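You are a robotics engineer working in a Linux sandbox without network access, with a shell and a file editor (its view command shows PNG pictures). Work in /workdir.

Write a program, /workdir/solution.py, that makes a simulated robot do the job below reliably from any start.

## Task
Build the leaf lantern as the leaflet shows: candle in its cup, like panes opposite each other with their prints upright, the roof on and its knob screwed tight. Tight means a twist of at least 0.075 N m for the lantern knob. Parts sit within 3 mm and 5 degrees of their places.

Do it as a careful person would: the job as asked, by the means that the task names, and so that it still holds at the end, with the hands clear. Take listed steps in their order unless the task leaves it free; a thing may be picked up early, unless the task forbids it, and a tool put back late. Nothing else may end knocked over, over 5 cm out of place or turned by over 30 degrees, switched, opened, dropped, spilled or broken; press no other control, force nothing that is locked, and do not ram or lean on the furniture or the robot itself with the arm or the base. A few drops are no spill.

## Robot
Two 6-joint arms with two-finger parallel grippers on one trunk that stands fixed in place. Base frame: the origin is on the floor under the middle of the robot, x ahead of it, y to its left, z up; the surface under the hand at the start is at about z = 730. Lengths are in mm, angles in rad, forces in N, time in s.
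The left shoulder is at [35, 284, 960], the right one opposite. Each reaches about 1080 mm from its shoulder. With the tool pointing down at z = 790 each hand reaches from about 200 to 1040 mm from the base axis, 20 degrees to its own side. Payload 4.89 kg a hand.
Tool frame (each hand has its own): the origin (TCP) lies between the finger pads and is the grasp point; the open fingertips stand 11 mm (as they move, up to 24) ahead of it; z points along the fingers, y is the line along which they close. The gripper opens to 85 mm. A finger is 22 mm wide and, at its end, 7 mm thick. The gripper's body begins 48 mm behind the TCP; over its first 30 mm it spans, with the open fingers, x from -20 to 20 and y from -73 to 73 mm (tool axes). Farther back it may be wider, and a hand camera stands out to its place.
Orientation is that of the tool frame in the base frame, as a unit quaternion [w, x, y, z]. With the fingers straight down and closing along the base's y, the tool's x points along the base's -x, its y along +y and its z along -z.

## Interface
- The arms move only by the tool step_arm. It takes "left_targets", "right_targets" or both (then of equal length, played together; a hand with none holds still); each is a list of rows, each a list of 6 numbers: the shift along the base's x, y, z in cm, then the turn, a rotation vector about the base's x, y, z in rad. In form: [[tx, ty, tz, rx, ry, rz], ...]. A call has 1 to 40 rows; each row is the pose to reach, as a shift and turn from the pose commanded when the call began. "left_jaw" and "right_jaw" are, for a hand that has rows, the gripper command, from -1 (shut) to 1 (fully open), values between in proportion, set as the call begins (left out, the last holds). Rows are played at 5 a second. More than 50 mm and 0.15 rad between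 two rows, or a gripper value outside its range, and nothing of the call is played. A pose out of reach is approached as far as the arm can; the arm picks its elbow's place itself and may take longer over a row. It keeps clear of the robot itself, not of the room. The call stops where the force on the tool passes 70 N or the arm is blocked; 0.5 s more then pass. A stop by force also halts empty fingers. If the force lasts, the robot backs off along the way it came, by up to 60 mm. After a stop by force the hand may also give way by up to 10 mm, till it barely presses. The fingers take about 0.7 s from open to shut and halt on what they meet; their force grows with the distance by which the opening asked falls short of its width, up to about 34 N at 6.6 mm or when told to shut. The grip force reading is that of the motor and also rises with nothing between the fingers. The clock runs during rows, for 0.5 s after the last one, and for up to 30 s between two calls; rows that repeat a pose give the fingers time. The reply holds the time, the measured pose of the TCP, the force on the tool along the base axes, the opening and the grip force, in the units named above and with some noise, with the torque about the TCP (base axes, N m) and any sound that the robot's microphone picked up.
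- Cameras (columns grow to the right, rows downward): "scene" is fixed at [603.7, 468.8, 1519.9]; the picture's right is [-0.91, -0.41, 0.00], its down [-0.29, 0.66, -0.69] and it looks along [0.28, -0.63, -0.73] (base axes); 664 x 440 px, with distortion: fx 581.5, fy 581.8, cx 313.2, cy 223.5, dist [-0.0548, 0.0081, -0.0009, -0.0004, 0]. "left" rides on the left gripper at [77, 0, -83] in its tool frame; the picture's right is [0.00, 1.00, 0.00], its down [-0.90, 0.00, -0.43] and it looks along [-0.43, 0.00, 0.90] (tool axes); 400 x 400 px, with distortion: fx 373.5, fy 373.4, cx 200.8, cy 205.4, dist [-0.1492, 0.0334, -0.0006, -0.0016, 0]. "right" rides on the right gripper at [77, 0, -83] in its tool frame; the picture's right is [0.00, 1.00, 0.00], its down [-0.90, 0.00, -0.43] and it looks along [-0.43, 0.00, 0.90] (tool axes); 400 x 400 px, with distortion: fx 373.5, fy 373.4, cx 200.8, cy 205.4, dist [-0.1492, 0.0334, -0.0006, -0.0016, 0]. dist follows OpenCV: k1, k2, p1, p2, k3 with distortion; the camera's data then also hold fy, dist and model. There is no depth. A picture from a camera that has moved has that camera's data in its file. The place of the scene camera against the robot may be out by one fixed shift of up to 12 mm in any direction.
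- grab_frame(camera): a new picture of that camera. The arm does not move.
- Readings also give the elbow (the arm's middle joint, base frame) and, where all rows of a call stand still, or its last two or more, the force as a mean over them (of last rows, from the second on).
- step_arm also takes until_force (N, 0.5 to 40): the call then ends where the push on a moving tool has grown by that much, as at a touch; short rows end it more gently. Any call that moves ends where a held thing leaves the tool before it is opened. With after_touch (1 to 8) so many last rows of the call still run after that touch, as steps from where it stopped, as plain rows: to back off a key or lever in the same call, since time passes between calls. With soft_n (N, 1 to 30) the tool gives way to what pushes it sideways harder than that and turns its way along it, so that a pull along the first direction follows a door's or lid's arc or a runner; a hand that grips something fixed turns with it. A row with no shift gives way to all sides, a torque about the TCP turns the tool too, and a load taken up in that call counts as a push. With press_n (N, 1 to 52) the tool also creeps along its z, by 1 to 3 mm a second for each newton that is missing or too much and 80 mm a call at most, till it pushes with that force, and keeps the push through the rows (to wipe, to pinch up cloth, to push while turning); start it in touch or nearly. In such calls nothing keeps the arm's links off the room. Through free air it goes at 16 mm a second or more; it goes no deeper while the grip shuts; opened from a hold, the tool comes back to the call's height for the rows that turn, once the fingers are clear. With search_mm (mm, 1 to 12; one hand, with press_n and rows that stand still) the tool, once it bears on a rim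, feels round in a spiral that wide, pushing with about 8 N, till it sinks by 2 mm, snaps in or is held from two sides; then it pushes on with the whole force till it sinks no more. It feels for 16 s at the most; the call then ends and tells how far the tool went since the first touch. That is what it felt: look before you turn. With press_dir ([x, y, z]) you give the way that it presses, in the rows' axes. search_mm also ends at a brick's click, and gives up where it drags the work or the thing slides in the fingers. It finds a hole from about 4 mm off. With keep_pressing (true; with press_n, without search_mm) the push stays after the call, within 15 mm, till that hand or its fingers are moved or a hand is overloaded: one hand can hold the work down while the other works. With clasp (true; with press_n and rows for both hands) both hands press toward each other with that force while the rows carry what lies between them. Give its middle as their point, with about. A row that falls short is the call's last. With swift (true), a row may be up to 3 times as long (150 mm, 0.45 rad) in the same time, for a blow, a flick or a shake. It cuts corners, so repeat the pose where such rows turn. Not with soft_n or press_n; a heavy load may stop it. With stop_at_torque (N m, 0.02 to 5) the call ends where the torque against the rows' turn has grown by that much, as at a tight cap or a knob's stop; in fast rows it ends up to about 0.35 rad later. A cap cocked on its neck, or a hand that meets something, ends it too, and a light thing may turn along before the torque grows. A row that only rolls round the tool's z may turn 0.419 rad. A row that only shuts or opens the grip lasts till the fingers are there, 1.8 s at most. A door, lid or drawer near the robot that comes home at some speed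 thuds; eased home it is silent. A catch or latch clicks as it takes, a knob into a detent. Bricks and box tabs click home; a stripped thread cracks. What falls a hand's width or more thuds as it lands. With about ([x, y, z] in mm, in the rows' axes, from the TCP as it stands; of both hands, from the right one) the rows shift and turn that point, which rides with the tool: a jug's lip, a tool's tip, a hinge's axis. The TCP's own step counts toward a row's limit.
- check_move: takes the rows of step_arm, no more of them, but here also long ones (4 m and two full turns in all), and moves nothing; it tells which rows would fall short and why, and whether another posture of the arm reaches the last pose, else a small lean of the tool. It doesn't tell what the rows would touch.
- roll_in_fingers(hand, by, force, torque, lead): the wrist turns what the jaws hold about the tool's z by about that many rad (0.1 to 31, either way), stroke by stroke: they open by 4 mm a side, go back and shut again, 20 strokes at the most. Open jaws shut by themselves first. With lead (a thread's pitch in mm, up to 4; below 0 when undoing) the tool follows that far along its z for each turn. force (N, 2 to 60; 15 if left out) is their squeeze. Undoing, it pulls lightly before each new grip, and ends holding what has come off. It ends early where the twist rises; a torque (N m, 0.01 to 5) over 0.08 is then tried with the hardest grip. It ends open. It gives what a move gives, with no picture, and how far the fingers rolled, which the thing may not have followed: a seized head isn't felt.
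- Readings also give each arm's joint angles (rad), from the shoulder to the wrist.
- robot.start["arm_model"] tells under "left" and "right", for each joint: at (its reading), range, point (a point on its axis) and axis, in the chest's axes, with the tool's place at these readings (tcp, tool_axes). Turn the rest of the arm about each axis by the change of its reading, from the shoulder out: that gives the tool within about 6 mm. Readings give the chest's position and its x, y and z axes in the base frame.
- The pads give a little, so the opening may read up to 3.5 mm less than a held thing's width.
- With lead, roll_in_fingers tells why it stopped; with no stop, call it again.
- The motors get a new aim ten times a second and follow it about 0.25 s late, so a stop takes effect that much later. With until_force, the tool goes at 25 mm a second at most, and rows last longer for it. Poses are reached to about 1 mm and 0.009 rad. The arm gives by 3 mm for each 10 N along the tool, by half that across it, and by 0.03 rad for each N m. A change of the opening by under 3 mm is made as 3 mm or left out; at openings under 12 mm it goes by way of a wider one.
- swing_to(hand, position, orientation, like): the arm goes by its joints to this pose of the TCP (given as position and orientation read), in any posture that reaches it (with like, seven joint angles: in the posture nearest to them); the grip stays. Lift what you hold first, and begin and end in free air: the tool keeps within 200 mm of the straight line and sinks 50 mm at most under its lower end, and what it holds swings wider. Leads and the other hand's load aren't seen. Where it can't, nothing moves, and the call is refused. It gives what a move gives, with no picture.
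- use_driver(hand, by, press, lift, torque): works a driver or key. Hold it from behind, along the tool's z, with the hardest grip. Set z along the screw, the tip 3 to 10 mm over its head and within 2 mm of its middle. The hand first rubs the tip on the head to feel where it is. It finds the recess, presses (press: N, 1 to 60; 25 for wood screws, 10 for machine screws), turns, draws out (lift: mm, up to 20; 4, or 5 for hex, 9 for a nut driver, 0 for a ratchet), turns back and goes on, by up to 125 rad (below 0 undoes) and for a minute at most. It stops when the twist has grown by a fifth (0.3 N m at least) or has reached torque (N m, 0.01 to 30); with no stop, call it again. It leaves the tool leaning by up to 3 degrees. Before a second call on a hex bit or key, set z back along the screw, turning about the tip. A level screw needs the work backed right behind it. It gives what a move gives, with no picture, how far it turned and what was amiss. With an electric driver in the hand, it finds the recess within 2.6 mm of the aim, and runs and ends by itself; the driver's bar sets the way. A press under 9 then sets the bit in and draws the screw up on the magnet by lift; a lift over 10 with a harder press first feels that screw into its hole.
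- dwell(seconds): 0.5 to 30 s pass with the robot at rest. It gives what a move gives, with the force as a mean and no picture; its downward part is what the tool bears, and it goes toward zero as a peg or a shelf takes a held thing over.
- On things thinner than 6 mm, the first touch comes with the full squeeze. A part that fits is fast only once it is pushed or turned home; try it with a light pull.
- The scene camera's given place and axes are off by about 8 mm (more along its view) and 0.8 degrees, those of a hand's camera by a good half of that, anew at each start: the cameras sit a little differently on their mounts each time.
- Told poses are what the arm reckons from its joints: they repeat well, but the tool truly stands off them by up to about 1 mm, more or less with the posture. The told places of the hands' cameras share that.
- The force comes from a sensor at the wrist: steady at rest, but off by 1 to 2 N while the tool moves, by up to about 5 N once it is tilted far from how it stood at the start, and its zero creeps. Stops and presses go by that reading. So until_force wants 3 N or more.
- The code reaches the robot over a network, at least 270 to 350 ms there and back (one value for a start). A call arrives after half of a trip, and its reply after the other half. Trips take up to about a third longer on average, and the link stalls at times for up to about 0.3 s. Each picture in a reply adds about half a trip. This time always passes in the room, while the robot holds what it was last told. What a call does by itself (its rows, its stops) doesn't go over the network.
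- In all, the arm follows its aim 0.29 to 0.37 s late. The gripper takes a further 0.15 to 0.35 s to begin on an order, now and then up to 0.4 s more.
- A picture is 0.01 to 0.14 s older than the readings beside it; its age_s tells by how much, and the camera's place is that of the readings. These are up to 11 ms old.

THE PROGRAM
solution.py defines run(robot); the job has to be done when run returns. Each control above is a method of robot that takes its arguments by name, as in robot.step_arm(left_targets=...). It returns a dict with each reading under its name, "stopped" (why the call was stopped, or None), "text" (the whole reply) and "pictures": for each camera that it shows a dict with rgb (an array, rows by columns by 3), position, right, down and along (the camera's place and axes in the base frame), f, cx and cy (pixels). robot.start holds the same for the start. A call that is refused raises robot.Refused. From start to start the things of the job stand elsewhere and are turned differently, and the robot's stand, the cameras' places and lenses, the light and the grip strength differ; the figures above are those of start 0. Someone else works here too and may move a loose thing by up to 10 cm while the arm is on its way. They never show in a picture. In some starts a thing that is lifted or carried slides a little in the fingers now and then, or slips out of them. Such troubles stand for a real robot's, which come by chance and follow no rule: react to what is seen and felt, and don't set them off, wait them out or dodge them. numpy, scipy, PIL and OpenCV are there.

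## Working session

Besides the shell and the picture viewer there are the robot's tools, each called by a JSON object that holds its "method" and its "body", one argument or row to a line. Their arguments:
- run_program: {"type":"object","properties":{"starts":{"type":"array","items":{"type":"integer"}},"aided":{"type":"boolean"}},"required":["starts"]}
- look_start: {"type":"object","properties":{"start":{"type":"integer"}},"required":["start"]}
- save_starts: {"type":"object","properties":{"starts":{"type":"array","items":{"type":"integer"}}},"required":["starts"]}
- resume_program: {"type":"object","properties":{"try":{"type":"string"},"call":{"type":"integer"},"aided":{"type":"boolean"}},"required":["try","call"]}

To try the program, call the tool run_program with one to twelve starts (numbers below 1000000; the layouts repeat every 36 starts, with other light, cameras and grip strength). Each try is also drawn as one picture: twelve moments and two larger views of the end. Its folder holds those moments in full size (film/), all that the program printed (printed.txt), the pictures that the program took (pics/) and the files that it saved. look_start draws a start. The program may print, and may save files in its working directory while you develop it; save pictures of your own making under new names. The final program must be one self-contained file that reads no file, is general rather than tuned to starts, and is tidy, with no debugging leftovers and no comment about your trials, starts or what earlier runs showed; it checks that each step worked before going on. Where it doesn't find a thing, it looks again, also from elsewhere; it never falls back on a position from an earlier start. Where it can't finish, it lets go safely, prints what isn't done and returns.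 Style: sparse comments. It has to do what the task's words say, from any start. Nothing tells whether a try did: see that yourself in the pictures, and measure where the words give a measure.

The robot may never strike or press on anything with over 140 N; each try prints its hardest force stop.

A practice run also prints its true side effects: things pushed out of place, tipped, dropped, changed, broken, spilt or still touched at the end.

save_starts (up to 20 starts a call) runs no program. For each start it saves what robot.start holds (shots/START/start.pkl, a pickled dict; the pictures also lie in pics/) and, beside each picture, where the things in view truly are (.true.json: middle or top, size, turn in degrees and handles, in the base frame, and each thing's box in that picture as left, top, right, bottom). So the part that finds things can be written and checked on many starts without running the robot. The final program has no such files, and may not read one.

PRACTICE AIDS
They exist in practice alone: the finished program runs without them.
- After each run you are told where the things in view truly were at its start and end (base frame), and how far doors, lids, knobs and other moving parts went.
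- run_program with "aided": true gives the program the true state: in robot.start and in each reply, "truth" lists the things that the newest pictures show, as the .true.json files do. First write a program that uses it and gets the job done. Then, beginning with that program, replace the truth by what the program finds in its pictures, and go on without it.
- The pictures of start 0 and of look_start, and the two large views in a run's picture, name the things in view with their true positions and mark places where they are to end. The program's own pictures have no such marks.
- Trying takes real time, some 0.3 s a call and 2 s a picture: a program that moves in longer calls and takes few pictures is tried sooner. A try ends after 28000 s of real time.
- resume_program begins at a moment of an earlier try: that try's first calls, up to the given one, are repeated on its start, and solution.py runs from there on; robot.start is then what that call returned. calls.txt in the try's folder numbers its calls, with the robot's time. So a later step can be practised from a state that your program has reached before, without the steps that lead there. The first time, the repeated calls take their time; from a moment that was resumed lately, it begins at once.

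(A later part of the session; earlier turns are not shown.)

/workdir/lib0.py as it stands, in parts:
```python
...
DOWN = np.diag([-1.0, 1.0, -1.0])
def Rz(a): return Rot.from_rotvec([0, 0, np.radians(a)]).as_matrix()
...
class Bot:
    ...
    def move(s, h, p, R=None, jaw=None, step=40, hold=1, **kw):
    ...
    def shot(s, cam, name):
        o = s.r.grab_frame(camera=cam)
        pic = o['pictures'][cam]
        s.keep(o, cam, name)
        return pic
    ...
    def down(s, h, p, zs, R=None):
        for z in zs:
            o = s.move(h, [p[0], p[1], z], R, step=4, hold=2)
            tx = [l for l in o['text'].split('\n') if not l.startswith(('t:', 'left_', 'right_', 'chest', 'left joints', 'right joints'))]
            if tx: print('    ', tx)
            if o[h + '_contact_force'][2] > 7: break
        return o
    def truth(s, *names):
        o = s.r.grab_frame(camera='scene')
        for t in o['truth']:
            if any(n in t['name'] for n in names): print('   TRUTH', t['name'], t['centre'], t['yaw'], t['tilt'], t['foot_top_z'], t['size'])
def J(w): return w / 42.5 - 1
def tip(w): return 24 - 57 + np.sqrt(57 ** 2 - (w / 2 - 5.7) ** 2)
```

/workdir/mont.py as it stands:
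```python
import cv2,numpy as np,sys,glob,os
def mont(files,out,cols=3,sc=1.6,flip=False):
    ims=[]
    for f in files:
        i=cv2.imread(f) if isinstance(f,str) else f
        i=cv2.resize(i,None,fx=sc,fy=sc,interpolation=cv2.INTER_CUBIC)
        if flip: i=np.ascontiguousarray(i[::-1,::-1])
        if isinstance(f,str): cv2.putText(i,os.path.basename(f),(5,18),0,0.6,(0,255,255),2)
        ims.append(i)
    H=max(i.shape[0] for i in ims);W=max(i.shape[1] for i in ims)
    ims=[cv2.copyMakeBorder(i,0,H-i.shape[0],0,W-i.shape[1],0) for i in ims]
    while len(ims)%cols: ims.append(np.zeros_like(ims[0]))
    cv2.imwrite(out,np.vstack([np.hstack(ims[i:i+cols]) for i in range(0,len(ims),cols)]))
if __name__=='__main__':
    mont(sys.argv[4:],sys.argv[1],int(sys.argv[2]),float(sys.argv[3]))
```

```bash
cd /workdir; d=runs/009_start0; head -42 $d/printed.txt | cut -c1-200; python3 mont.py v/a.png 3 1.3 $d/pane0_held.png $d/pane0_over.png $d/roof_over.png
```

```text
l [738 110 985] -> [738.3, 110.5, 984.8] [0.8, -1.1, -0.4] 19.8  410.5
PANE
l [738. 113. 965.] -> [738.2, 113.8, 965.4] [0.1, -0.5, 0.2] 24.0  411.8
l [738.  113.  829.8] -> [738.4, 113.6, 830.0] [0.9, -0.6, -1.2] 24.0  413.9
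l [738.  113.  829.8] -> [738.4, 113.6, 830.1] [1.0, -0.4, -0.7] 0.0  416.4
l [738. 113. 965.] -> [738.1, 113.6, 965.2] [0.3, -0.6, -0.5] 0.0  418.4
l [694. -75. 965.] -> [693.9, -74.7, 965.3] [0.7, -0.5, -0.5] 0.0  421.0
l [694.  -75.  950.8] -> [694.1, -74.8, 951.0] [0.2, -0.8, 0.1] 0.0  422.5
l [694.  -75.  946.8] -> [694.1, -74.8, 947.1] [0.0, -0.4, -0.5] 0.0  424.5
l [694.  -75.  943.8] -> [694.1, -74.7, 944.2] [0.8, -1.1, -0.2] 0.0  426.1
l [694.  -75.  940.8] -> [694.2, -74.7, 941.2] [1.3, -0.5, -0.1] 0.0  427.6
l [694.  -75.  928.8] -> [694.0, -74.7, 928.9] [0.2, -0.8, 0.0] 0.0  429.5
l [694.  -75.  858.8] -> [694.5, -75.0, 860.1] [2.5, 0.0, 1.3] 0.0  434.4
l [694.  -75.  855.8] -> [694.8, -74.9, 856.3] [3.1, 0.2, 1.4] 0.0  435.9
l [694.  -75.  853.8] -> [695.0, -74.5, 854.4] [3.3, -0.5, 1.4] 0.0  437.5
l [694.  -75.  851.8] -> [694.7, -74.8, 853.2] [3.4, -0.4, 1.9] 0.0  439.0
l [694.  -75.  853.2] -> [695.0, -74.8, 853.3] [2.6, -0.6, 0.2] 0.0  440.3
l [694.  -75.  853.2] -> [695.9, -74.8, 854.3] [5.8, 0.0, 1.3] 19.8  443.3
l [694.7 -74.8 965. ] -> [694.8, -74.0, 965.3] [0.8, -0.9, -1.2] 19.8  445.0
   TRUTH grooved post [792.0, -28.0, 805.0] -91.0 4 [749.0, 860.0] [18.0, 18.0, 110.0]
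   TRUTH grooved post [685.0, -28.0, 810.0] -91.0 10 [755.0, 866.0] [18.0, 18.0, 110.0]
   TRUTH grooved post [703.0, -211.0, 750.0] -2.0 90 [741.0, 759.0] [18.0, 18.0, 110.0]
   TRUTH grooved post [685.0, -124.0, 810.0] -91.0 8 [754.0, 865.0] [18.0, 18.0, 110.0]
   TRUTH fern pane [681.0, -76.0, 835.0] -89.0 9 [791.0, 879.0] [85.0, 3.0, 88.0]
   TRUTH fern pane [869.0, -105.0, 758.0] 172.0 111 [741.0, 775.0] [85.0, 3.0, 88.0]
   TRUTH berry pane [745.0, -181.0, 765.0] 90.0 90 [759.0, 770.0] [85.0, 3.0, 88.0]
   TRUTH berry pane [733.0, -32.0, 842.0] -6.0 80 [793.0, 891.0] [85.0, 3.0, 88.0]
l [ 600  350 1000] -> [599.6, 350.6, 1000.5] [0.1, -0.7, -1.0] 19.8  449.2
ROOF
r [ 852. -390.  960.] -> [852.1, -389.4, 959.9] [0.4, 0.9, 0.5] 49.9  451.5
r [ 852.  -390.   799.2] -> [852.5, -389.4, 799.1] [0.1, 0.4, 0.5] 49.9  453.9
r [ 852.  -390.   799.2] -> [852.5, -389.4, 799.4] [-1.1, 0.6, 2.6] 30.1  456.6
r [ 852. -390.  960.] -> [851.9, -389.5, 960.6] [0.3, -0.3, -1.8] 30.1  458.7
r [742. -75. 960.] -> [741.6, -74.6, 960.6] [0.2, -0.7, -1.5] 30.1  461.6
r [742.  -75.  922.2] -> [743.1, -74.5, 927.2] [1.7, -0.5, 8.1] 30.1  465.4
r [742.  -75.  927.2] -> [742.3, -74.8, 927.8] [0.3, 0.3, -0.1] 30.1  466.8
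r [742.  -75.  927.2] -> [742.3, -74.9, 928.0] [-0.1, -0.1, 0.6] 48.3  469.3
r [743.1 -74.5 980. ] -> [743.3, -74.1, 980.6] [0.2, -0.1, 0.5] 48.3  470.8
   TRUTH grooved post [792.0, -27.0, 805.0] -91.0 4 [749.0, 860.0] [18.0, 18.0, 110.0]
   TRUTH grooved post [685.0, -29.0, 812.0] -91.0 9 [756.0, 868.0] [18.0, 18.0, 110.0]
   TRUTH grooved post [703.0, -211.0, 750.0] 15.0 90 [741.0, 759.0] [18.0, 18.0, 110.0]
   TRUTH grooved post [685.0, -124.0, 811.0] -91.0 8 [755.0, 867.0] [18.0, 18.0, 110.0]
```

View /workdir/v/a.png

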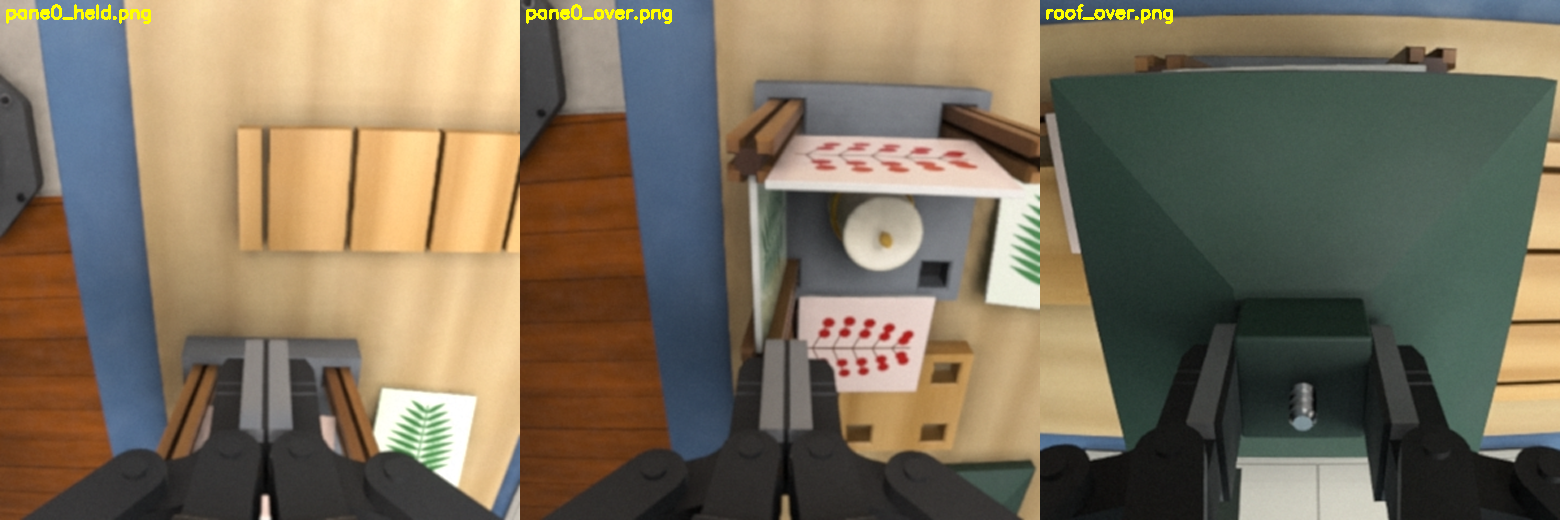

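```bash
cd /workdir; cat lib0.py > solution.py; cat >> solution.py <<'E'
def run(robot):
    b = Bot(robot)
    b.move('right', [650, -400, 1000], DOWN)
    B=np.array([742,-75.])
    def pick(h, c, R, w, wo, up=930):
        p=np.array(c,float)-R[:,2]*(tip(w)-8)
        off=p-c
        for k in range(3):
            b.move(h,[p[0],p[1],up],R,jaw=J(wo))
            b.move(h,p,R,hold=2)
            b.move(h,p,R,jaw=-1,hold=5)
            o=b.move(h,[p[0],p[1],up],R)
            if o[h+'_grip_width']>1: break
            b.truth('')
        return off
    def release(h,wo,up=930):
        p=np.array(b.last[h+'_position']); 
        b.move(h,[b.p[h][0],b.p[h][1],p[2]],hold=1)
        b.move(h,b.p[h],jaw=J(wo),hold=5)
        b.move(h,[p[0],p[1],up])
    h='left'
    for i,(px,(sx,sy)) in enumerate(zip([738,902,790,846],[(-1,0),(1,0),(0,-1),(0,1)])):
        print('PANE')
        R=Rz(-90)@DOWN
        off=pick(h,[px,110,814],R,3,24,965 if i!=1 else 935)
        q=B+48*np.array([sx,sy])
        if sy: R=DOWN
        if i==1: b.move(h,[870,110,965],R)
        b.move(h,[*q,965],R)
        z0=814-741+off[2]
        b.move(h,[*q,z0+862],R,hold=2)
        b.down(h,q,[z0+z for z in (855,850,770,765)])
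        release(h,20,965)
    b.move(h,[600,350,1000],DOWN)
    h='right'
    print('ROOF')
    off=pick(h,[852,-390,785],DOWN,30,50,960)
    z0=785-741+off[2]
    b.move(h,[*B,960],DOWN)
    b.shot(h,'roof_over')
    b.down(h,B,[z0+z for z in (864,860,858,856,854,852,850,848,846)])
    release(h,48,980)
    b.truth('post','pane','roof')
    b.shot(h,'roof_on')
    print('KNOB')
    R=Rz(30)@DOWN
    off=pick(h,[877,-143,759],R,25,42,970)
    z0=759-741+off[2]
    b.shot(h,'knob_held')
    b.move(h,[*B,970],DOWN)
    b.shot(h,'knob_over')
    b.down(h,B,[z0+z for z in (918,916,914,912,910,908,906,904,902,900,898)])
    b.shot(h,'knob_touch')
    b.truth('roof','knob')
    p=np.array(b.last[h+'_position']); 
    b.move(h,[b.p[h][0],b.p[h][1],p[2]-1],hold=1)
    for k in range(3):
        o=robot.roll_in_fingers(hand=h,by=12,lead=1.0,torque=0.1)
        print('\n'.join(l for l in o['text'].split('\n') if not l.startswith(('left','chest'))))
        b.truth('roof','knob','base')
        b.shot(h,f'roll{k}')
E
```

```text
(no output)
```

{"method": "resume_program", "body": {
  "try": "runs/006_start0",
  "call": 117,
  "aided": true
}}

```text
start 0: the program ran to its end; ended at 571 s after 102 calls; force stops 0; side effects: none; picture: runs/010_start0/film.png
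truly, at the start (base frame, mm): lantern cup middle [877.0, 3.0, 751.0], turned -90.0 degrees; battery candle middle [877.0, -75.0, 772.0], turned -90.0 degrees; grooved post middle [752.0, -210.0, 796.0], turned -90.0 degrees; grooved post middle [752.0, -270.0, 796.0], turned -90.0 degrees; grooved post middle [812.0, -210.0, 796.0], turned -90.0 degrees; grooved post middle [812.0, -270.0, 796.0], turned -90.0 degrees; fern pane middle [738.0, 110.0, 785.0], turned -90.0 degrees; fern pane middle [902.0, 110.0, 785.0], turned -90.0 degrees; berry pane middle [790.0, 110.0, 785.0], turned -90.0 degrees; berry pane middle [846.0, 110.0, 785.0], turned -90.0 degrees; lantern roof middle [852.0, -390.0, 772.0], turned -90.0 degrees; lantern knob middle [877.0, -143.0, 755.0], turned -90.0 degrees; slate lantern base middle [742.0, -75.0, 757.0], turned -90.0 degrees; lantern board middle [812.0, -75.0, 744.0], turned -90.0 degrees
truly, at the end (base frame, mm): grooved post middle [791.0, -27.0, 804.0], turned -90.0 degrees; grooved post middle [694.0, -27.0, 804.0], turned -90.0 degrees; grooved post middle [694.0, -122.0, 804.0], turned -90.0 degrees; fern pane middle [694.0, -75.0, 811.0], turned -90.0 degrees; fern pane middle [790.0, -75.0, 811.0], turned -90.0 degrees; berry pane middle [742.0, -123.0, 811.0], turned 0.0 degrees; berry pane middle [742.0, -27.0, 811.0], turned 0.0 degrees; lantern roof middle [743.0, -76.0, 882.0], turned -90.0 degrees; lantern knob middle [743.0, -76.0, 918.0], turned -20.0 degrees; slate lantern base middle [742.0, -75.0, 757.0], turned -90.0 degrees; lantern board middle [812.0, -75.0, 744.0], turned -90.0 degrees; bud posy middle [752.0, 608.0, 806.0], turned -90.0 degrees; lantern leaflet middle [1093.0, -61.0, 863.0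], turned -90.0 degrees; heather posy middle [752.0, 663.0, 806.0], turned -90.0 degrees
, 943.1] [0.3, 0.1, -0.5] 25.0  414.7
r [742.  -75.  941.6] -> [742.1, -74.8, 942.9] [0.5, -0.2, 2.7] 25.0  416.2
r [742.  -75.  939.6] -> [742.2, -74.8, 942.7] [0.0, -0.4, 6.7] 25.0  417.8
r [742.  -75.  937.6] -> [742.4, -74.8, 942.7] [-0.6, -0.5, 10.8] 25.0  419.3
   TRUTH lantern roof [742.0, -74.0, 882.0] -90.0 0 [851.0, 913.0] [132.0, 132.0, 62.0]
   TRUTH lantern knob [742.0, -74.0, 923.0] -120.0 0 [909.0, 937.0] [25.0, 25.0, 28.0]
r [742.  -75.  941.7] -> [742.2, -74.9, 942.7] [0.1, 0.2, 3.1] 25.0  421.6
t: 473.5
right_position: [742.4, -74.6, 941.1]
right_orientation: [-0.006, -0.281, 0.96, -0.003]
right_contact_force: [0.0, 0.1, 0.2]
right_mean force: [-0.09, 0.26, -0.02]
right_torque: [-0.04, 0.01, -0.01]
right_grip_width: 37.8
right_finger_force: 0.0
right_joint angles: [0.293, 0.709, 0.0, 1.117, 1.813, 1.574, -0.276]
right_elbow: [321.9, -333.0, 1283.1]
fingers rolled: 12.008
strokes: 6
   TRUTH lantern roof [742.0, -74.0, 882.0] -90.0 0 [851.0, 913.0] [132.0, 132.0, 62.0]
   TRUTH lantern knob [742.0, -74.0, 921.0] -87.0 0 [907.0, 935.0] [25.0, 25.0, 28.0]
   TRUTH slate lantern base [742.0, -75.0, 757.0] -90.0 0 [741.0, 773.0] [132.0, 132.0, 32.0]
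t: 518.2
right_position: [743.0, -75.3, 939.8]
right_orientation: [-0.004, 0.843, 0.537, -0.003]
right_contact_force: [-0.1, 0.1, 0.4]
right_mean force: [-0.17, 0.21, 0.29]
right_torque: [-0.04, -0.01, -0.01]
right_grip_width: 37.8
right_finger_force: 0.0
right_joint angles: [0.29, 0.707, 0.0, 1.124, 1.822, 1.564, 2.295]
right_elbow: [322.1, -335.0, 1283.0]
fingers rolled: 12.008
strokes: 5
   TRUTH lantern roof [742.0, -75.0, 882.0] -91.0 0 [851.0, 913.0] [132.0, 132.0, 62.0]
   TRUTH lantern knob [742.0, -75.0, 919.0] -53.0 0 [905.0, 933.0] [25.0, 25.0, 28.0]
   TRUTH slate lantern base [742.0, -75.0, 757.0] -90.0 0 [741.0, 773.0] [132.0, 132.0, 32.0]
t: 570.3
right_position: [743.4, -76.5, 938.9]
right_orientation: [-0.007, 0.662, 0.75, 0.003]
right_contact_force: [0.5, -0.3, 0.7]
right_mean force: [0.3, 0.08, 0.74]
right_torque: [0.04, 0.07, -0.02]
right_grip_width: 37.8
right_finger_force: 0.0
right_joint angles: [0.284, 0.703, 0.0, 1.134, 1.834, 1.557, 1.731]
right_elbow: [321.9, -336.0, 1284.0]
fingers rolled: 12.008
strokes: 5
   TRUTH lantern roof [743.0, -76.0, 882.0] -90.0 0 [851.0, 913.0] [132.0, 132.0, 62.0]
   TRUTH lantern knob [743.0, -76.0, 918.0] -20.0 0 [904.0, 932.0] [25.0, 25.0, 28.0]
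   TRUTH slate lantern base [742.0, -75.0, 757.0] -90.0 0 [741.0, 773.0] [132.0, 132.0, 32.0]
```

```bash
cd /workdir; d=runs/010_start0; grep -E "stopped|SHORT" $d/printed.txt | cut -c1-160;  grep -A42 ROOF $d/printed.txt | grep -v TRUTH| cut -c1-160; python3 mont.py v/a.png 3 1.3 $d/roof_over.png $d/roof_on.png $d/knob_held.png $d/knob_over.png $d/knob_touch.png $d/roll2.png; tail -12 $d/calls.txt
```

```text
ROOF
r [ 852. -390.  960.] -> [851.8, -389.6, 959.2] [-0.7, 0.1, -0.4] 49.9  361.8
r [ 852.  -390.   800.2] -> [852.2, -389.9, 799.7] [0.0, 0.2, 0.1] 49.9  363.9
r [ 852.  -390.   800.2] -> [852.1, -390.0, 799.9] [0.8, 0.8, 0.2] 30.1  366.6
r [ 852. -390.  960.] -> [852.0, -389.4, 959.8] [-0.4, -0.1, -1.6] 30.1  368.6
r [742. -75. 960.] -> [741.9, -74.8, 959.2] [-0.4, -0.3, -1.0] 30.1  371.5
r [742.  -75.  923.2] -> [742.3, -74.8, 922.6] [0.6, 0.9, -1.1] 30.1  375.3
r [742.  -75.  919.2] -> [742.5, -74.8, 919.2] [0.5, 0.3, -1.0] 30.1  376.8
r [742.  -75.  917.2] -> [742.4, -74.8, 916.4] [0.5, -0.1, -1.4] 30.1  378.4
r [742.  -75.  915.2] -> [742.5, -74.9, 914.8] [0.2, 0.8, -1.0] 30.1  379.9
r [742.  -75.  913.2] -> [742.5, -74.8, 912.8] [-0.7, 0.3, -0.8] 30.1  381.4
r [742.  -75.  911.2] -> [742.4, -74.9, 910.8] [-0.5, 0.9, -0.7] 30.1  382.9
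r [742.  -75.  909.2] -> [742.4, -74.8, 910.2] [0.0, 0.6, 3.1] 30.1  384.5
r [742.  -75.  907.2] -> [742.3, -74.9, 910.1] [-0.5, 0.7, 5.9] 30.1  386.0
r [742.  -75.  905.2] -> [742.5, -74.8, 910.1] [-1.6, -0.1, 11.1] 30.1  387.5
r [742.  -75.  910.1] -> [742.2, -75.0, 910.2] [-0.6, 0.8, 1.2] 30.1  388.8
r [742.  -75.  910.1] -> [742.2, -75.0, 910.2] [0.0, 0.3, 0.4] 48.3  391.4
r [742.5 -74.8 980. ] -> [742.4, -75.0, 979.6] [-0.3, 0.6, 0.0] 48.3  392.9
KNOB
r [ 877. -143.  970.] -> [877.1, -143.2, 969.6] [0.3, 0.2, 0.8] 42.2  396.0
r [ 877.  -143.   774.6] -> [877.1, -143.0, 774.2] [0.3, 0.3, 0.3] 42.2  398.3
r [ 877.  -143.   774.6] -> [877.1, -143.0, 774.4] [0.1, 0.0, 0.1] 25.0  401.0
r [ 877. -143.  970.] -> [876.7, -142.9, 970.3] [-0.2, 0.6, -0.8] 25.0  403.1
r [742. -75. 970.] -> [741.6, -74.8, 969.3] [-0.1, -0.3, 0.3] 25.0  405.8
r [742.  -75.  951.6] -> [742.3, -74.8, 951.4] [0.3, 0.9, 0.0] 25.0  408.6
r [742.  -75.  949.6] -> [742.3, -74.9, 949.0] [0.2, 0.1, -0.2] 25.0  410.1
r [742.  -75.  947.6] -> [742.1, -75.0, 946.6] [0.0, 0.1, 0.1] 25.0  411.7
r [742.  -75.  945.6] -> [742.0, -74.7, 945.3] [0.1, 0.6, -0.5] 25.0  413.2
r [742.  -75.  943.6] -> [742.1, -74.8, 943.1] [0.3, 0.1, -0.5] 25.0  414.7
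r [742.  -75.  941.6] -> [742.1, -74.8, 942.9] [0.5, -0.2, 2.7] 25.0  416.2
r [742.  -75.  939.6] -> [742.2, -74.8, 942.7] [0.0, -0.4, 6.7] 25.0  417.8
r [742.  -75.  937.6] -> [742.4, -74.8, 942.7] [-0.6, -0.5, 10.8] 25.0  419.3
r [742.  -75.  941.7] -> [742.2, -74.9, 942.7] [0.1, 0.2, 3.1] 25.0  421.6
t: 473.5
208 419.6 s grab_frame
209 420.1 s grab_frame
210 421.6 s step_arm
211 473.5 s roll_in_fingers
212 473.8 s grab_frame
213 474.3 s grab_frame
214 518.2 s roll_in_fingers
215 518.5 s grab_frame
216 519.0 s grab_frame
217 570.3 s roll_in_fingers
218 570.7 s grab_frame
219 571.2 s grab_frame
```

View /workdir/v/a.png

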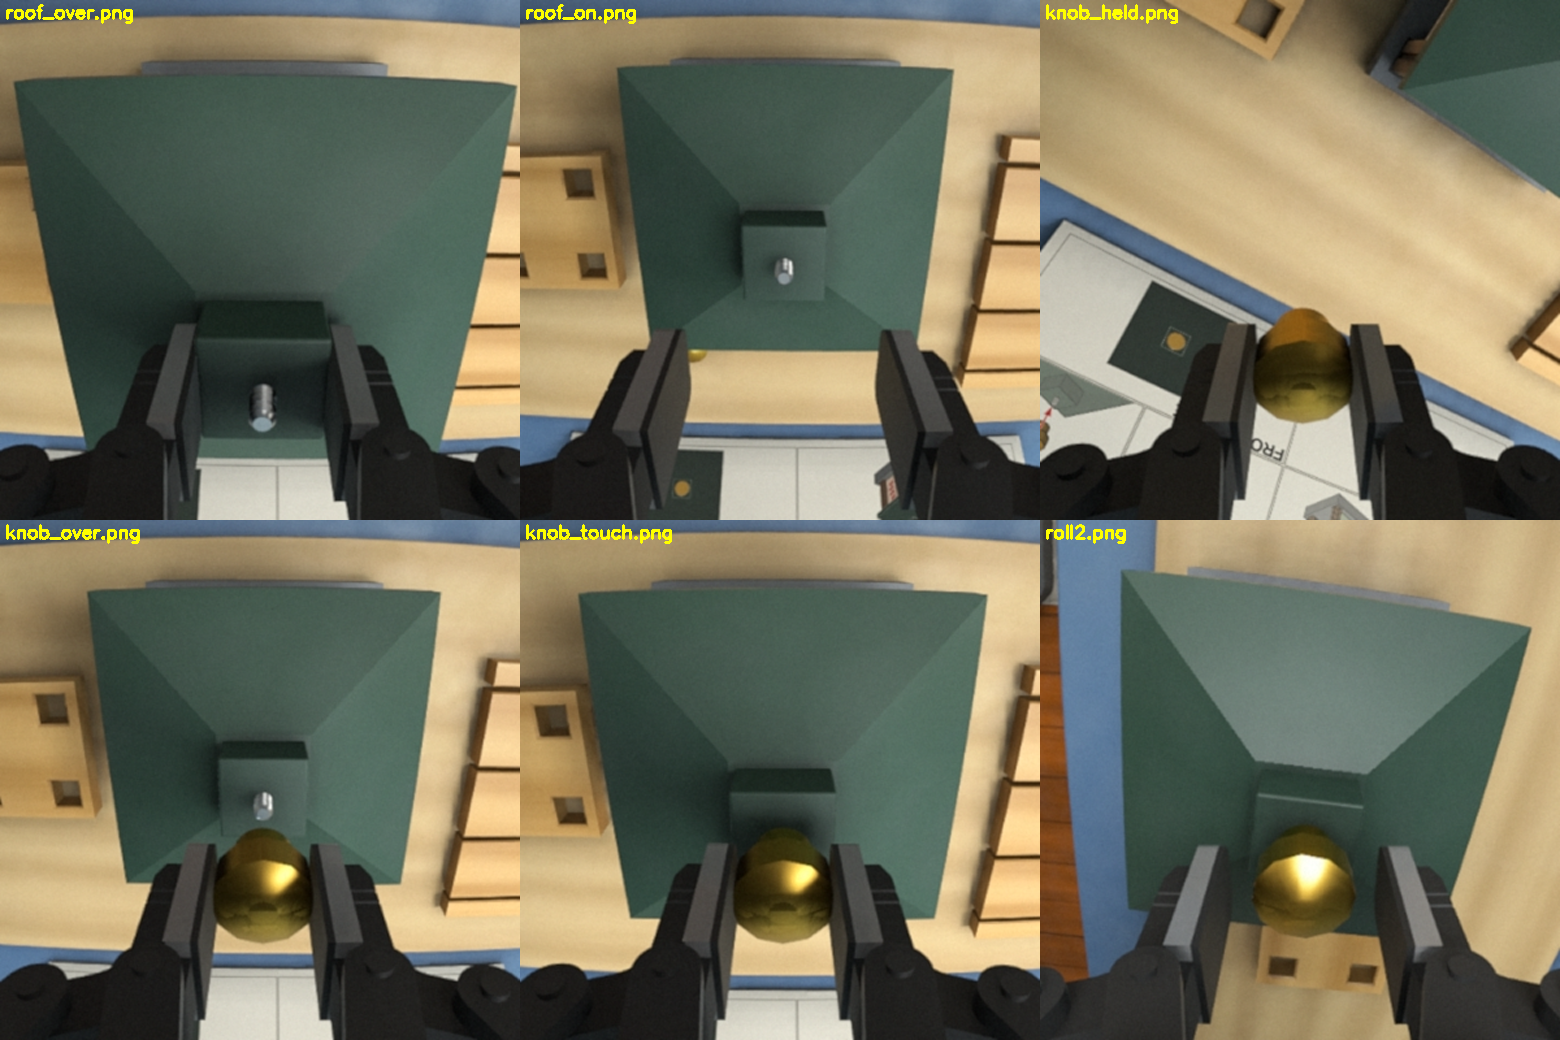

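```bash
cd /workdir; cat lib0.py > solution.py; cat >> solution.py <<'E'
def run(robot):
    b = Bot(robot)
    h='right'
    b.truth('roof','knob','base')
    def pr(o): print('\n'.join(l for l in o['text'].split('\n') if not l.startswith(('left','chest','right_elbow'))))
    for k in range(3):
        o=robot.roll_in_fingers(hand=h,by=12,lead=1.0,torque=0.1)
        pr(o)
        b.truth('roof','knob','base')
        if 'stop' in o['text']: break
    o=robot.roll_in_fingers(hand=h,by=2,lead=1.0,torque=0.13); pr(o)
    b.truth('roof','knob','base','post')
    b = Bot(type('X',(),{'start':o})); b.r=robot
    b.move(h,b.p[h],jaw=-1,hold=5)
    for k in range(6):
        o=robot.step_arm(right_targets=[[0,0,0,0,0,-0.01],[0,0,0,0,0,-0.02],[0,0,0,0,0,-0.02],[0,0,0,0,0,-0.02]])
        print(o['right_torque'],o['right_contact_force'],o['right_joint angles'][6],o['right_grip_width'])
    b.truth('roof','knob','base','post')
    o=robot.step_arm(right_targets=[[0,0,0,0,0,0]]*5,right_jaw=0.2)
    o=robot.step_arm(right_targets=[[0,0,2,0,0,0],[0,0,5,0,0,0]])
    b.truth('roof','knob','base','post')
E
```

```text
(no output)
```

{"method": "resume_program", "body": {
  "try": "runs/010_start0",
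  "call": 217,
  "aided": true
}}

```text
start 0: the program ran to its end; ended at 627 s after 16 calls; force stops 0; side effects: none; picture: runs/011_start0/film.png
truly, at the start (base frame, mm): lantern cup middle [877.0, 3.0, 751.0], turned -90.0 degrees; battery candle middle [877.0, -75.0, 772.0], turned -90.0 degrees; grooved post middle [752.0, -210.0, 796.0], turned -90.0 degrees; grooved post middle [752.0, -270.0, 796.0], turned -90.0 degrees; grooved post middle [812.0, -210.0, 796.0], turned -90.0 degrees; grooved post middle [812.0, -270.0, 796.0], turned -90.0 degrees; fern pane middle [738.0, 110.0, 785.0], turned -90.0 degrees; fern pane middle [902.0, 110.0, 785.0], turned -90.0 degrees; berry pane middle [790.0, 110.0, 785.0], turned -90.0 degrees; berry pane middle [846.0, 110.0, 785.0], turned -90.0 degrees; lantern roof middle [852.0, -390.0, 772.0], turned -90.0 degrees; lantern knob middle [877.0, -143.0, 755.0], turned -90.0 degrees; slate lantern base middle [742.0, -75.0, 757.0], turned -90.0 degrees; lantern board middle [812.0, -75.0, 744.0], turned -90.0 degrees
truly, at the end (base frame, mm): grooved post middle [791.0, -27.0, 804.0], turned -91.0 degrees; grooved post middle [695.0, -27.0, 804.0], turned -91.0 degrees; fern pane middle [695.0, -74.0, 811.0], turned -91.0 degrees; fern pane middle [791.0, -75.0, 811.0], turned -91.0 degrees; berry pane middle [742.0, -122.0, 811.0], turned 0.0 degrees; berry pane middle [743.0, -27.0, 811.0], turned -1.0 degrees; lantern roof middle [742.0, -75.0, 882.0], turned -91.0 degrees; lantern knob middle [742.0, -75.0, 917.0], turned -120.0 degrees; slate lantern base middle [742.0, -75.0, 757.0], turned -90.0 degrees; lantern board middle [812.0, -75.0, 744.0], turned -90.0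 degrees; bud posy middle [752.0, 608.0, 806.0], turned -90.0 degrees; lantern leaflet middle [1093.0, -61.0, 863.0], turned -90.0 degrees; heather posy middle [752.0, 663.0, 806.0], turned -90.0 degrees
_mean force: [-0.82, 0.02, 0.34]
right_torque: [-0.01, -0.11, 0.0]
right_grip_width: 37.8
right_finger_force: 0.1
right_joint angles: [0.29, 0.712, 0.0, 1.103, 1.801, 1.56, -0.435]
fingers rolled: 0.017
strokes: 2
stopped: the twist at the wrist rose to the torque asked for
   TRUTH grooved post [791.0, -26.0, 804.0] -90.0 0 [749.0, 859.0] [18.0, 18.0, 110.0]
   TRUTH grooved post [694.0, -26.0, 804.0] -90.0 0 [749.0, 859.0] [18.0, 18.0, 110.0]
   TRUTH grooved post [791.0, -123.0, 804.0] -90.0 0 [749.0, 859.0] [18.0, 18.0, 110.0]
   TRUTH grooved post [694.0, -123.0, 804.0] -90.0 0 [749.0, 859.0] [18.0, 18.0, 110.0]
   TRUTH lantern roof [742.0, -75.0, 882.0] -90.0 0 [851.0, 913.0] [132.0, 132.0, 62.0]
   TRUTH lantern knob [742.0, -75.0, 917.0] -119.0 0 [903.0, 931.0] [25.0, 25.0, 28.0]
   TRUTH slate lantern base [742.0, -75.0, 757.0] -90.0 0 [741.0, 773.0] [132.0, 132.0, 32.0]
r [744.  -74.  942.6] -> [744.0, -74.0, 942.7] [-0.6, -0.2, 0.7] 25.0  611.4
[-0.12, 0.01, 0.04] [0.1, 0.7, 0.6] -0.419 25.0
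[-0.03, -0.02, 0.07] [0.0, 0.1, 0.8] -0.403 25.0
[0.0, -0.04, 0.31] [-0.1, -0.3, 0.2] -0.389 25.0
[-0.02, 0.02, 0.2] [0.1, -0.5, 0.0] -0.367 25.0
[-0.07, 0.02, 0.17] [0.3, -0.2, 0.3] -0.344 25.0
[-0.04, 0.06, 0.27] [0.6, 0.1, 0.3] -0.332 25.0
   TRUTH grooved post [791.0, -27.0, 804.0] -91.0 1 [749.0, 859.0] [18.0, 18.0, 110.0]
   TRUTH grooved post [695.0, -26.0, 804.0] -91.0 1 [749.0, 859.0] [18.0, 18.0, 110.0]
   TRUTH grooved post [789.0, -123.0, 804.0] -91.0 1 [749.0, 859.0] [18.0, 18.0, 110.0]
   TRUTH grooved post [694.0, -121.0, 804.0] -91.0 1 [749.0, 860.0] [18.0, 18.0, 110.0]
   TRUTH lantern roof [742.0, -74.0, 882.0] -93.0 0 [851.0, 913.0] [132.0, 132.0, 62.0]
   TRUTH lantern knob [742.0, -74.0, 918.0] -122.0 0 [904.0, 932.0] [25.0, 25.0, 28.0]
   TRUTH slate lantern base [742.0, -75.0, 757.0] -90.0 0 [741.0, 773.0] [132.0, 132.0, 32.0]
   TRUTH grooved post [791.0, -27.0, 804.0] -91.0 0 [749.0, 859.0] [18.0, 18.0, 110.0]
   TRUTH grooved post [695.0, -27.0, 804.0] -91.0 0 [749.0, 859.0] [18.0, 18.0, 110.0]
   TRUTH grooved post [790.0, -122.0, 804.0] -91.0 0 [749.0, 859.0] [18.0, 18.0, 110.0]
   TRUTH grooved post [694.0, -122.0, 804.0] -91.0 0 [749.0, 859.0] [18.0, 18.0, 110.0]
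   TRUTH lantern roof [742.0, -75.0, 882.0] -91.0 0 [851.0, 913.0] [132.0, 132.0, 62.0]
   TRUTH lantern knob [742.0, -75.0, 917.0] -120.0 0 [903.0, 931.0] [25.0, 25.0, 28.0]
   TRUTH slate lantern base [742.0, -75.0, 757.0] -90.0 0 [741.0, 773.0] [132.0, 132.0, 32.0]
```

```bash
cd /workdir; head -32 runs/011_start0/printed.txt | cut -c1-160
```

```text
   TRUTH lantern roof [743.0, -74.0, 882.0] -90.0 0 [851.0, 913.0] [132.0, 132.0, 62.0]
   TRUTH lantern knob [743.0, -74.0, 918.0] -12.0 0 [904.0, 932.0] [25.0, 25.0, 28.0]
   TRUTH slate lantern base [742.0, -75.0, 757.0] -90.0 0 [741.0, 773.0] [132.0, 132.0, 32.0]
t: 595.0
right_position: [743.7, -73.9, 942.0]
right_orientation: [-0.009, -0.421, 0.907, 0.005]
right_contact_force: [0.2, 0.5, -0.2]
right_mean force: [0.18, 0.56, -0.21]
right_torque: [-0.08, 0.02, -0.02]
right_grip_width: 37.8
right_finger_force: 0.0
right_joint angles: [0.29, 0.716, 0.0, 1.1, 1.796, 1.562, -0.579]
fingers rolled: 1.728
strokes: 3
stopped: the twist at the wrist rose to the torque asked for
   TRUTH lantern roof [742.0, -74.0, 882.0] -90.0 0 [851.0, 913.0] [132.0, 132.0, 62.0]
   TRUTH lantern knob [742.0, -74.0, 917.0] -118.0 0 [903.0, 931.0] [25.0, 25.0, 28.0]
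   TRUTH slate lantern base [742.0, -75.0, 757.0] -90.0 0 [741.0, 773.0] [132.0, 132.0, 32.0]
t: 608.3
right_position: [744.0, -74.0, 942.6]
right_orientation: [-0.008, -0.354, 0.935, 0.005]
right_contact_force: [-0.8, 0.0, 0.6]
right_mean force: [-0.82, 0.02, 0.34]
right_torque: [-0.01, -0.11, 0.0]
right_grip_width: 37.8
right_finger_force: 0.1
right_joint angles: [0.29, 0.712, 0.0, 1.103, 1.801, 1.56, -0.435]
fingers rolled: 0.017
strokes: 2
stopped: the twist at the wrist rose to the torque asked for
   TRUTH grooved post [791.0, -26.0, 804.0] -90.0 0 [749.0, 859.0] [18.0, 18.0, 110.0]
   TRUTH grooved post [694.0, -26.0, 804.0] -90.0 0 [749.0, 859.0] [18.0, 18.0, 110.0]
```

View /workdir/runs/011_start0/film.png

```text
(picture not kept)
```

```bash
mkdir -p /workdir/src; cd /workdir; cat > src/a_core.py <<'E'
"""Builds the leaf lantern: cup, candle, posts, panes, roof and knob, in the leaflet's order."""
import itertools

import cv2
import numpy as np
from scipy.ndimage import gaussian_filter1d, map_coordinates, maximum_filter
from scipy.spatial.transform import Rotation

HANDS = ("left", "right")
UP = np.array([0.0, 0.0, 1.0])
CAMERA_AT = np.array([77.0, 0.0, -83.0])
CAMERA_PITCH = 25.5
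TABLE = 730.0
BOARD_THICKNESS = 11.0


class Trouble(Exception):
    """A step did not work."""


# ---------------------------------------------------------------- geometry

def vec(*values):
    return np.array(values, float)


def norm(v):
    return float(np.linalg.norm(v))


def turn(rotvec):
    return Rotation.from_rotvec(rotvec).as_matrix()


def rot_z(degrees):
    return turn(np.radians(degrees) * UP)


def rot_y(degrees):
    return turn([0.0, np.radians(degrees), 0.0])


def wrap(degrees, period=360.0):
    return (degrees + period / 2) % period - period / 2


def heading(v):
    return float(np.degrees(np.arctan2(v[1], v[0])))


def tool_axes(yaw, tilt):
    """Fingers down, leaning by tilt away from the camera's side, then turned by yaw."""
    return rot_z(yaw) @ rot_y(-tilt) @ np.diag([-1.0, 1.0, -1.0])


def fingertip(width):
    """How far the fingertips stand ahead of the TCP at this opening."""
    return np.sqrt(57.0 ** 2 - (width / 2 - 5.7) ** 2) - 33.0


# ---------------------------------------------------------------- arms

class Arm:
    def __init__(self, robot, name):
        self.robot, self.name = robot, name
        model = robot.start["arm_model"][name]
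        point = np.array(model["point"]) + robot.start["chest position"]
        side = np.array(model["axis"][1])
        flat = lambda v: norm(v - side * (v @ side))
        self.shoulder = point[0]
        self.upper, self.fore = flat(point[3] - point[1]), flat(point[4] - point[3])
        self.offset = (point[6] - point[0]) @ side
        tcp = np.array(model["tcp"]) + robot.start["chest position"]
        axis = np.array(model["axis"][6])
        self.hand_length = abs((tcp - point[5]) @ axis)
        self.wrist_length = abs((tcp - point[5]) @ np.array(model["axis"][5]))
        self.yaw = 0.0
        self.read(robot.start)
        self.rebase()

    def read(self, reply):
        w, x, y, z = reply[self.name + "_orientation"]
        self.pos = np.array(reply[self.name + "_position"], float)
        self.axes = Rotation.from_quat([x, y, z, w]).as_matrix()
        self.force = np.array(reply.get(self.name + "_mean force", reply[self.name + "_contact_force"]), float)
        self.width = reply[self.name + "_grip_width"]
        self.text = reply["text"]
        self.yaw += wrap(heading(self.axes[:, 1]) - 90.0 - self.yaw)
        self.tilt = float(np.degrees(np.arctan2(-self.axes[2, 0], -self.axes[2, 2])))

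    def rebase(self):
        self.aim, self.aim_axes = self.pos.copy(), self.axes.copy()

    def links(self, pos, axes):
        """The reach to spare in mm, the arm's heading, and the wrist's and elbow's places."""
        wrist = pos - axes[:, 2] * self.hand_length
        out = (wrist - self.shoulder)[:2]
        angle = np.arctan2(out[1], out[0]) - np.arcsin(np.clip(self.offset / norm(out), -1, 1))
        radial, side = vec(np.cos(angle), np.sin(angle), 0), vec(-np.sin(angle), np.cos(angle), 0)
        link = np.cross(axes[:, 2], side)
        inner = wrist - link / norm(link) * self.wrist_length
        r, h = (inner - self.shoulder) @ radial, inner[2] - self.shoulder[2]
        span = np.hypot(r, h)
        bend = np.arccos(np.clip((self.upper ** 2 + span ** 2 - self.fore ** 2) / (2 * self.upper * span), -1, 1))
        rise = np.arctan2(h, r) + bend
        elbow = self.shoulder + self.upper * (radial * np.cos(rise) + UP * np.sin(rise))
        return self.upper + self.fore - span, np.degrees(angle), (wrist, inner, inner - side * self.offset, elbow)

    def slack(self, pos, yaw, tilt):
        spare, angle, _ = self.links(pos, tool_axes(yaw, tilt))
        return spare if abs(yaw - angle) < 160 else -100.0

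    def play(self, poses, jaw=None, **options):
        """Runs through (position, axes) poses; tells why it stopped early, if it did."""
        for first in range(0, len(poses), 40):
            chunk = poses[first:first + 40]
            rows = [np.r_[(p - self.aim) / 10, Rotation.from_matrix(a @ self.aim_axes.T).as_rotvec()].tolist()
                    for p, a in chunk]
            call = {self.name + "_targets": rows, **options}
            if jaw is not None:
                call[self.name + "_jaw"] = float(np.clip(jaw / 42.5 - 1, -1, 1))
            reply = self.robot.step_arm(**call)
            self.read(reply)
            stop = reply["stopped"] or ("out of reach" if "out of reach" in reply["text"] else None)
            if stop:
                self.rebase()
                return stop
            self.aim, self.aim_axes = chunk[-1]
        return None

    def travel(self, waypoints, step=40.0, jaw=None, settle=1):
        """Moves in free air through (position, yaw, tilt) waypoints."""
        self.rebase()
        poses, last = [], np.r_[self.pos, self.yaw, self.tilt]
        for pos, yaw, tilt in waypoints:
            goal = np.r_[pos, yaw, tilt]
            count = int(np.ceil(max(norm(goal[:3] - last[:3]) / step, norm(goal[3:] - last[3:]) / 7.0, 1)))
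            poses += [(q[:3], tool_axes(q[3], q[4])) for q in np.linspace(last, goal, count + 1)[1:]]
            last = goal
        return self.play(poses + poses[-1:] * settle, jaw)

    def slide(self, shift, step, settle=2, **options):
        """Shifts the aim in a straight line; may be used in contact."""
        count = int(np.ceil(max(norm(shift) / step, 1)))
        poses = [(self.aim + np.multiply(shift, k / count), self.aim_axes) for k in range(1, count + 1)]
        return self.play(poses + poses[-1:] * settle, **options)

    def grip(self, width):
        return self.play([(self.aim, self.aim_axes)] * 3, width)
E
cat > src/dev_collect.py <<'E'
import pickle
def run(robot):
    arms = {h: Arm(robot, h) for h in HANDS}
    truth = {}
    for t in robot.start['truth']: truth[(t['name'], tuple(t['centre']))] = t
    B = np.array([t for t in truth.values() if 'candle' in t['name']][0]['centre']) - [135, 0, 0]; B[2] = 741
    out = {'B': B, 'pics': {}}
    def shot(a, name):
        o = robot.grab_frame(camera=a.name)
        out['pics'][name] = dict(pic=o['pictures'][a.name], pos=a.pos, axes=a.axes, width=a.width, truth=o.get('truth'), hand=a.name)
    def look(a, target, dist, yaw, tilt, name, row=-6):
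        for t in np.arange(tilt, 40, 3):
            R = tool_axes(yaw, t); ang = np.radians(CAMERA_PITCH + row)
            p = target - R @ vec(-np.sin(ang), 0, np.cos(ang)) * dist - R @ CAMERA_AT
            if a.slack(p, yaw, t) > 10: break
        p[2] = max(p[2], 885)
        s = a.travel([(p, yaw, t)], settle=2)
        print(name, np.round(p), yaw, t, round(a.slack(p, yaw, t)), s, np.round(a.pos - p, 1), round(a.yaw - yaw, 2), round(a.tilt - t, 2))
        shot(a, name)
    L, R = arms['left'], arms['right']
    L.travel([(vec(700, 190, 1150), 0, 0)]); R.travel([(vec(700, -240, 1150), 0, 0)])
    shot(L, 'survey_left'); shot(R, 'survey_right')
    L.travel([(vec(520, 430, 1050), 0, 0)])
    for a, s in ((R, 1), (L, -1)):
        top = B + [0, 0, 26]
        look(a, top, 330, 0, 0, a.name + '_cal0')
        look(a, top, 235, -s * 70, 0, a.name + '_cal1')
        look(a, top, 215, s * 20, -15, a.name + '_cal2')
        look(a, top, 235, s * 105, 0, a.name + '_cal3')
        look(a, top, 270, s * 20, 22, a.name + '_cal4')
        if a is R:
            look(a, B + [135, 78, 20], 230, 25, 0, 'cup')
            look(a, B + [135, 0, 40], 210, 25, 0, 'candle')
            look(a, B + [135, -68, 20], 230, 30, 0, 'knob')
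            look(a, B + [40, -165, 110], 170, 0, 0, 'posts')
            look(a, B + [110, -315, 20], 240, 0, 0, 'roof')
            a.travel([(vec(520, -430, 1050), 0, 0)])
        else:
            look(a, B + [78, 185, 80], 250, 0, 0, 'panes')
            look(a, B + [-4, 185, 88], 160, -90, 0, 'pane0')
            look(a, B + [160, 185, 88], 160, -90, 15, 'pane3')
    pickle.dump(out, open('data.pkl', 'wb'))
E
cat src/a_core.py src/dev_collect.py > solution.py
```

```text
(no output)
```

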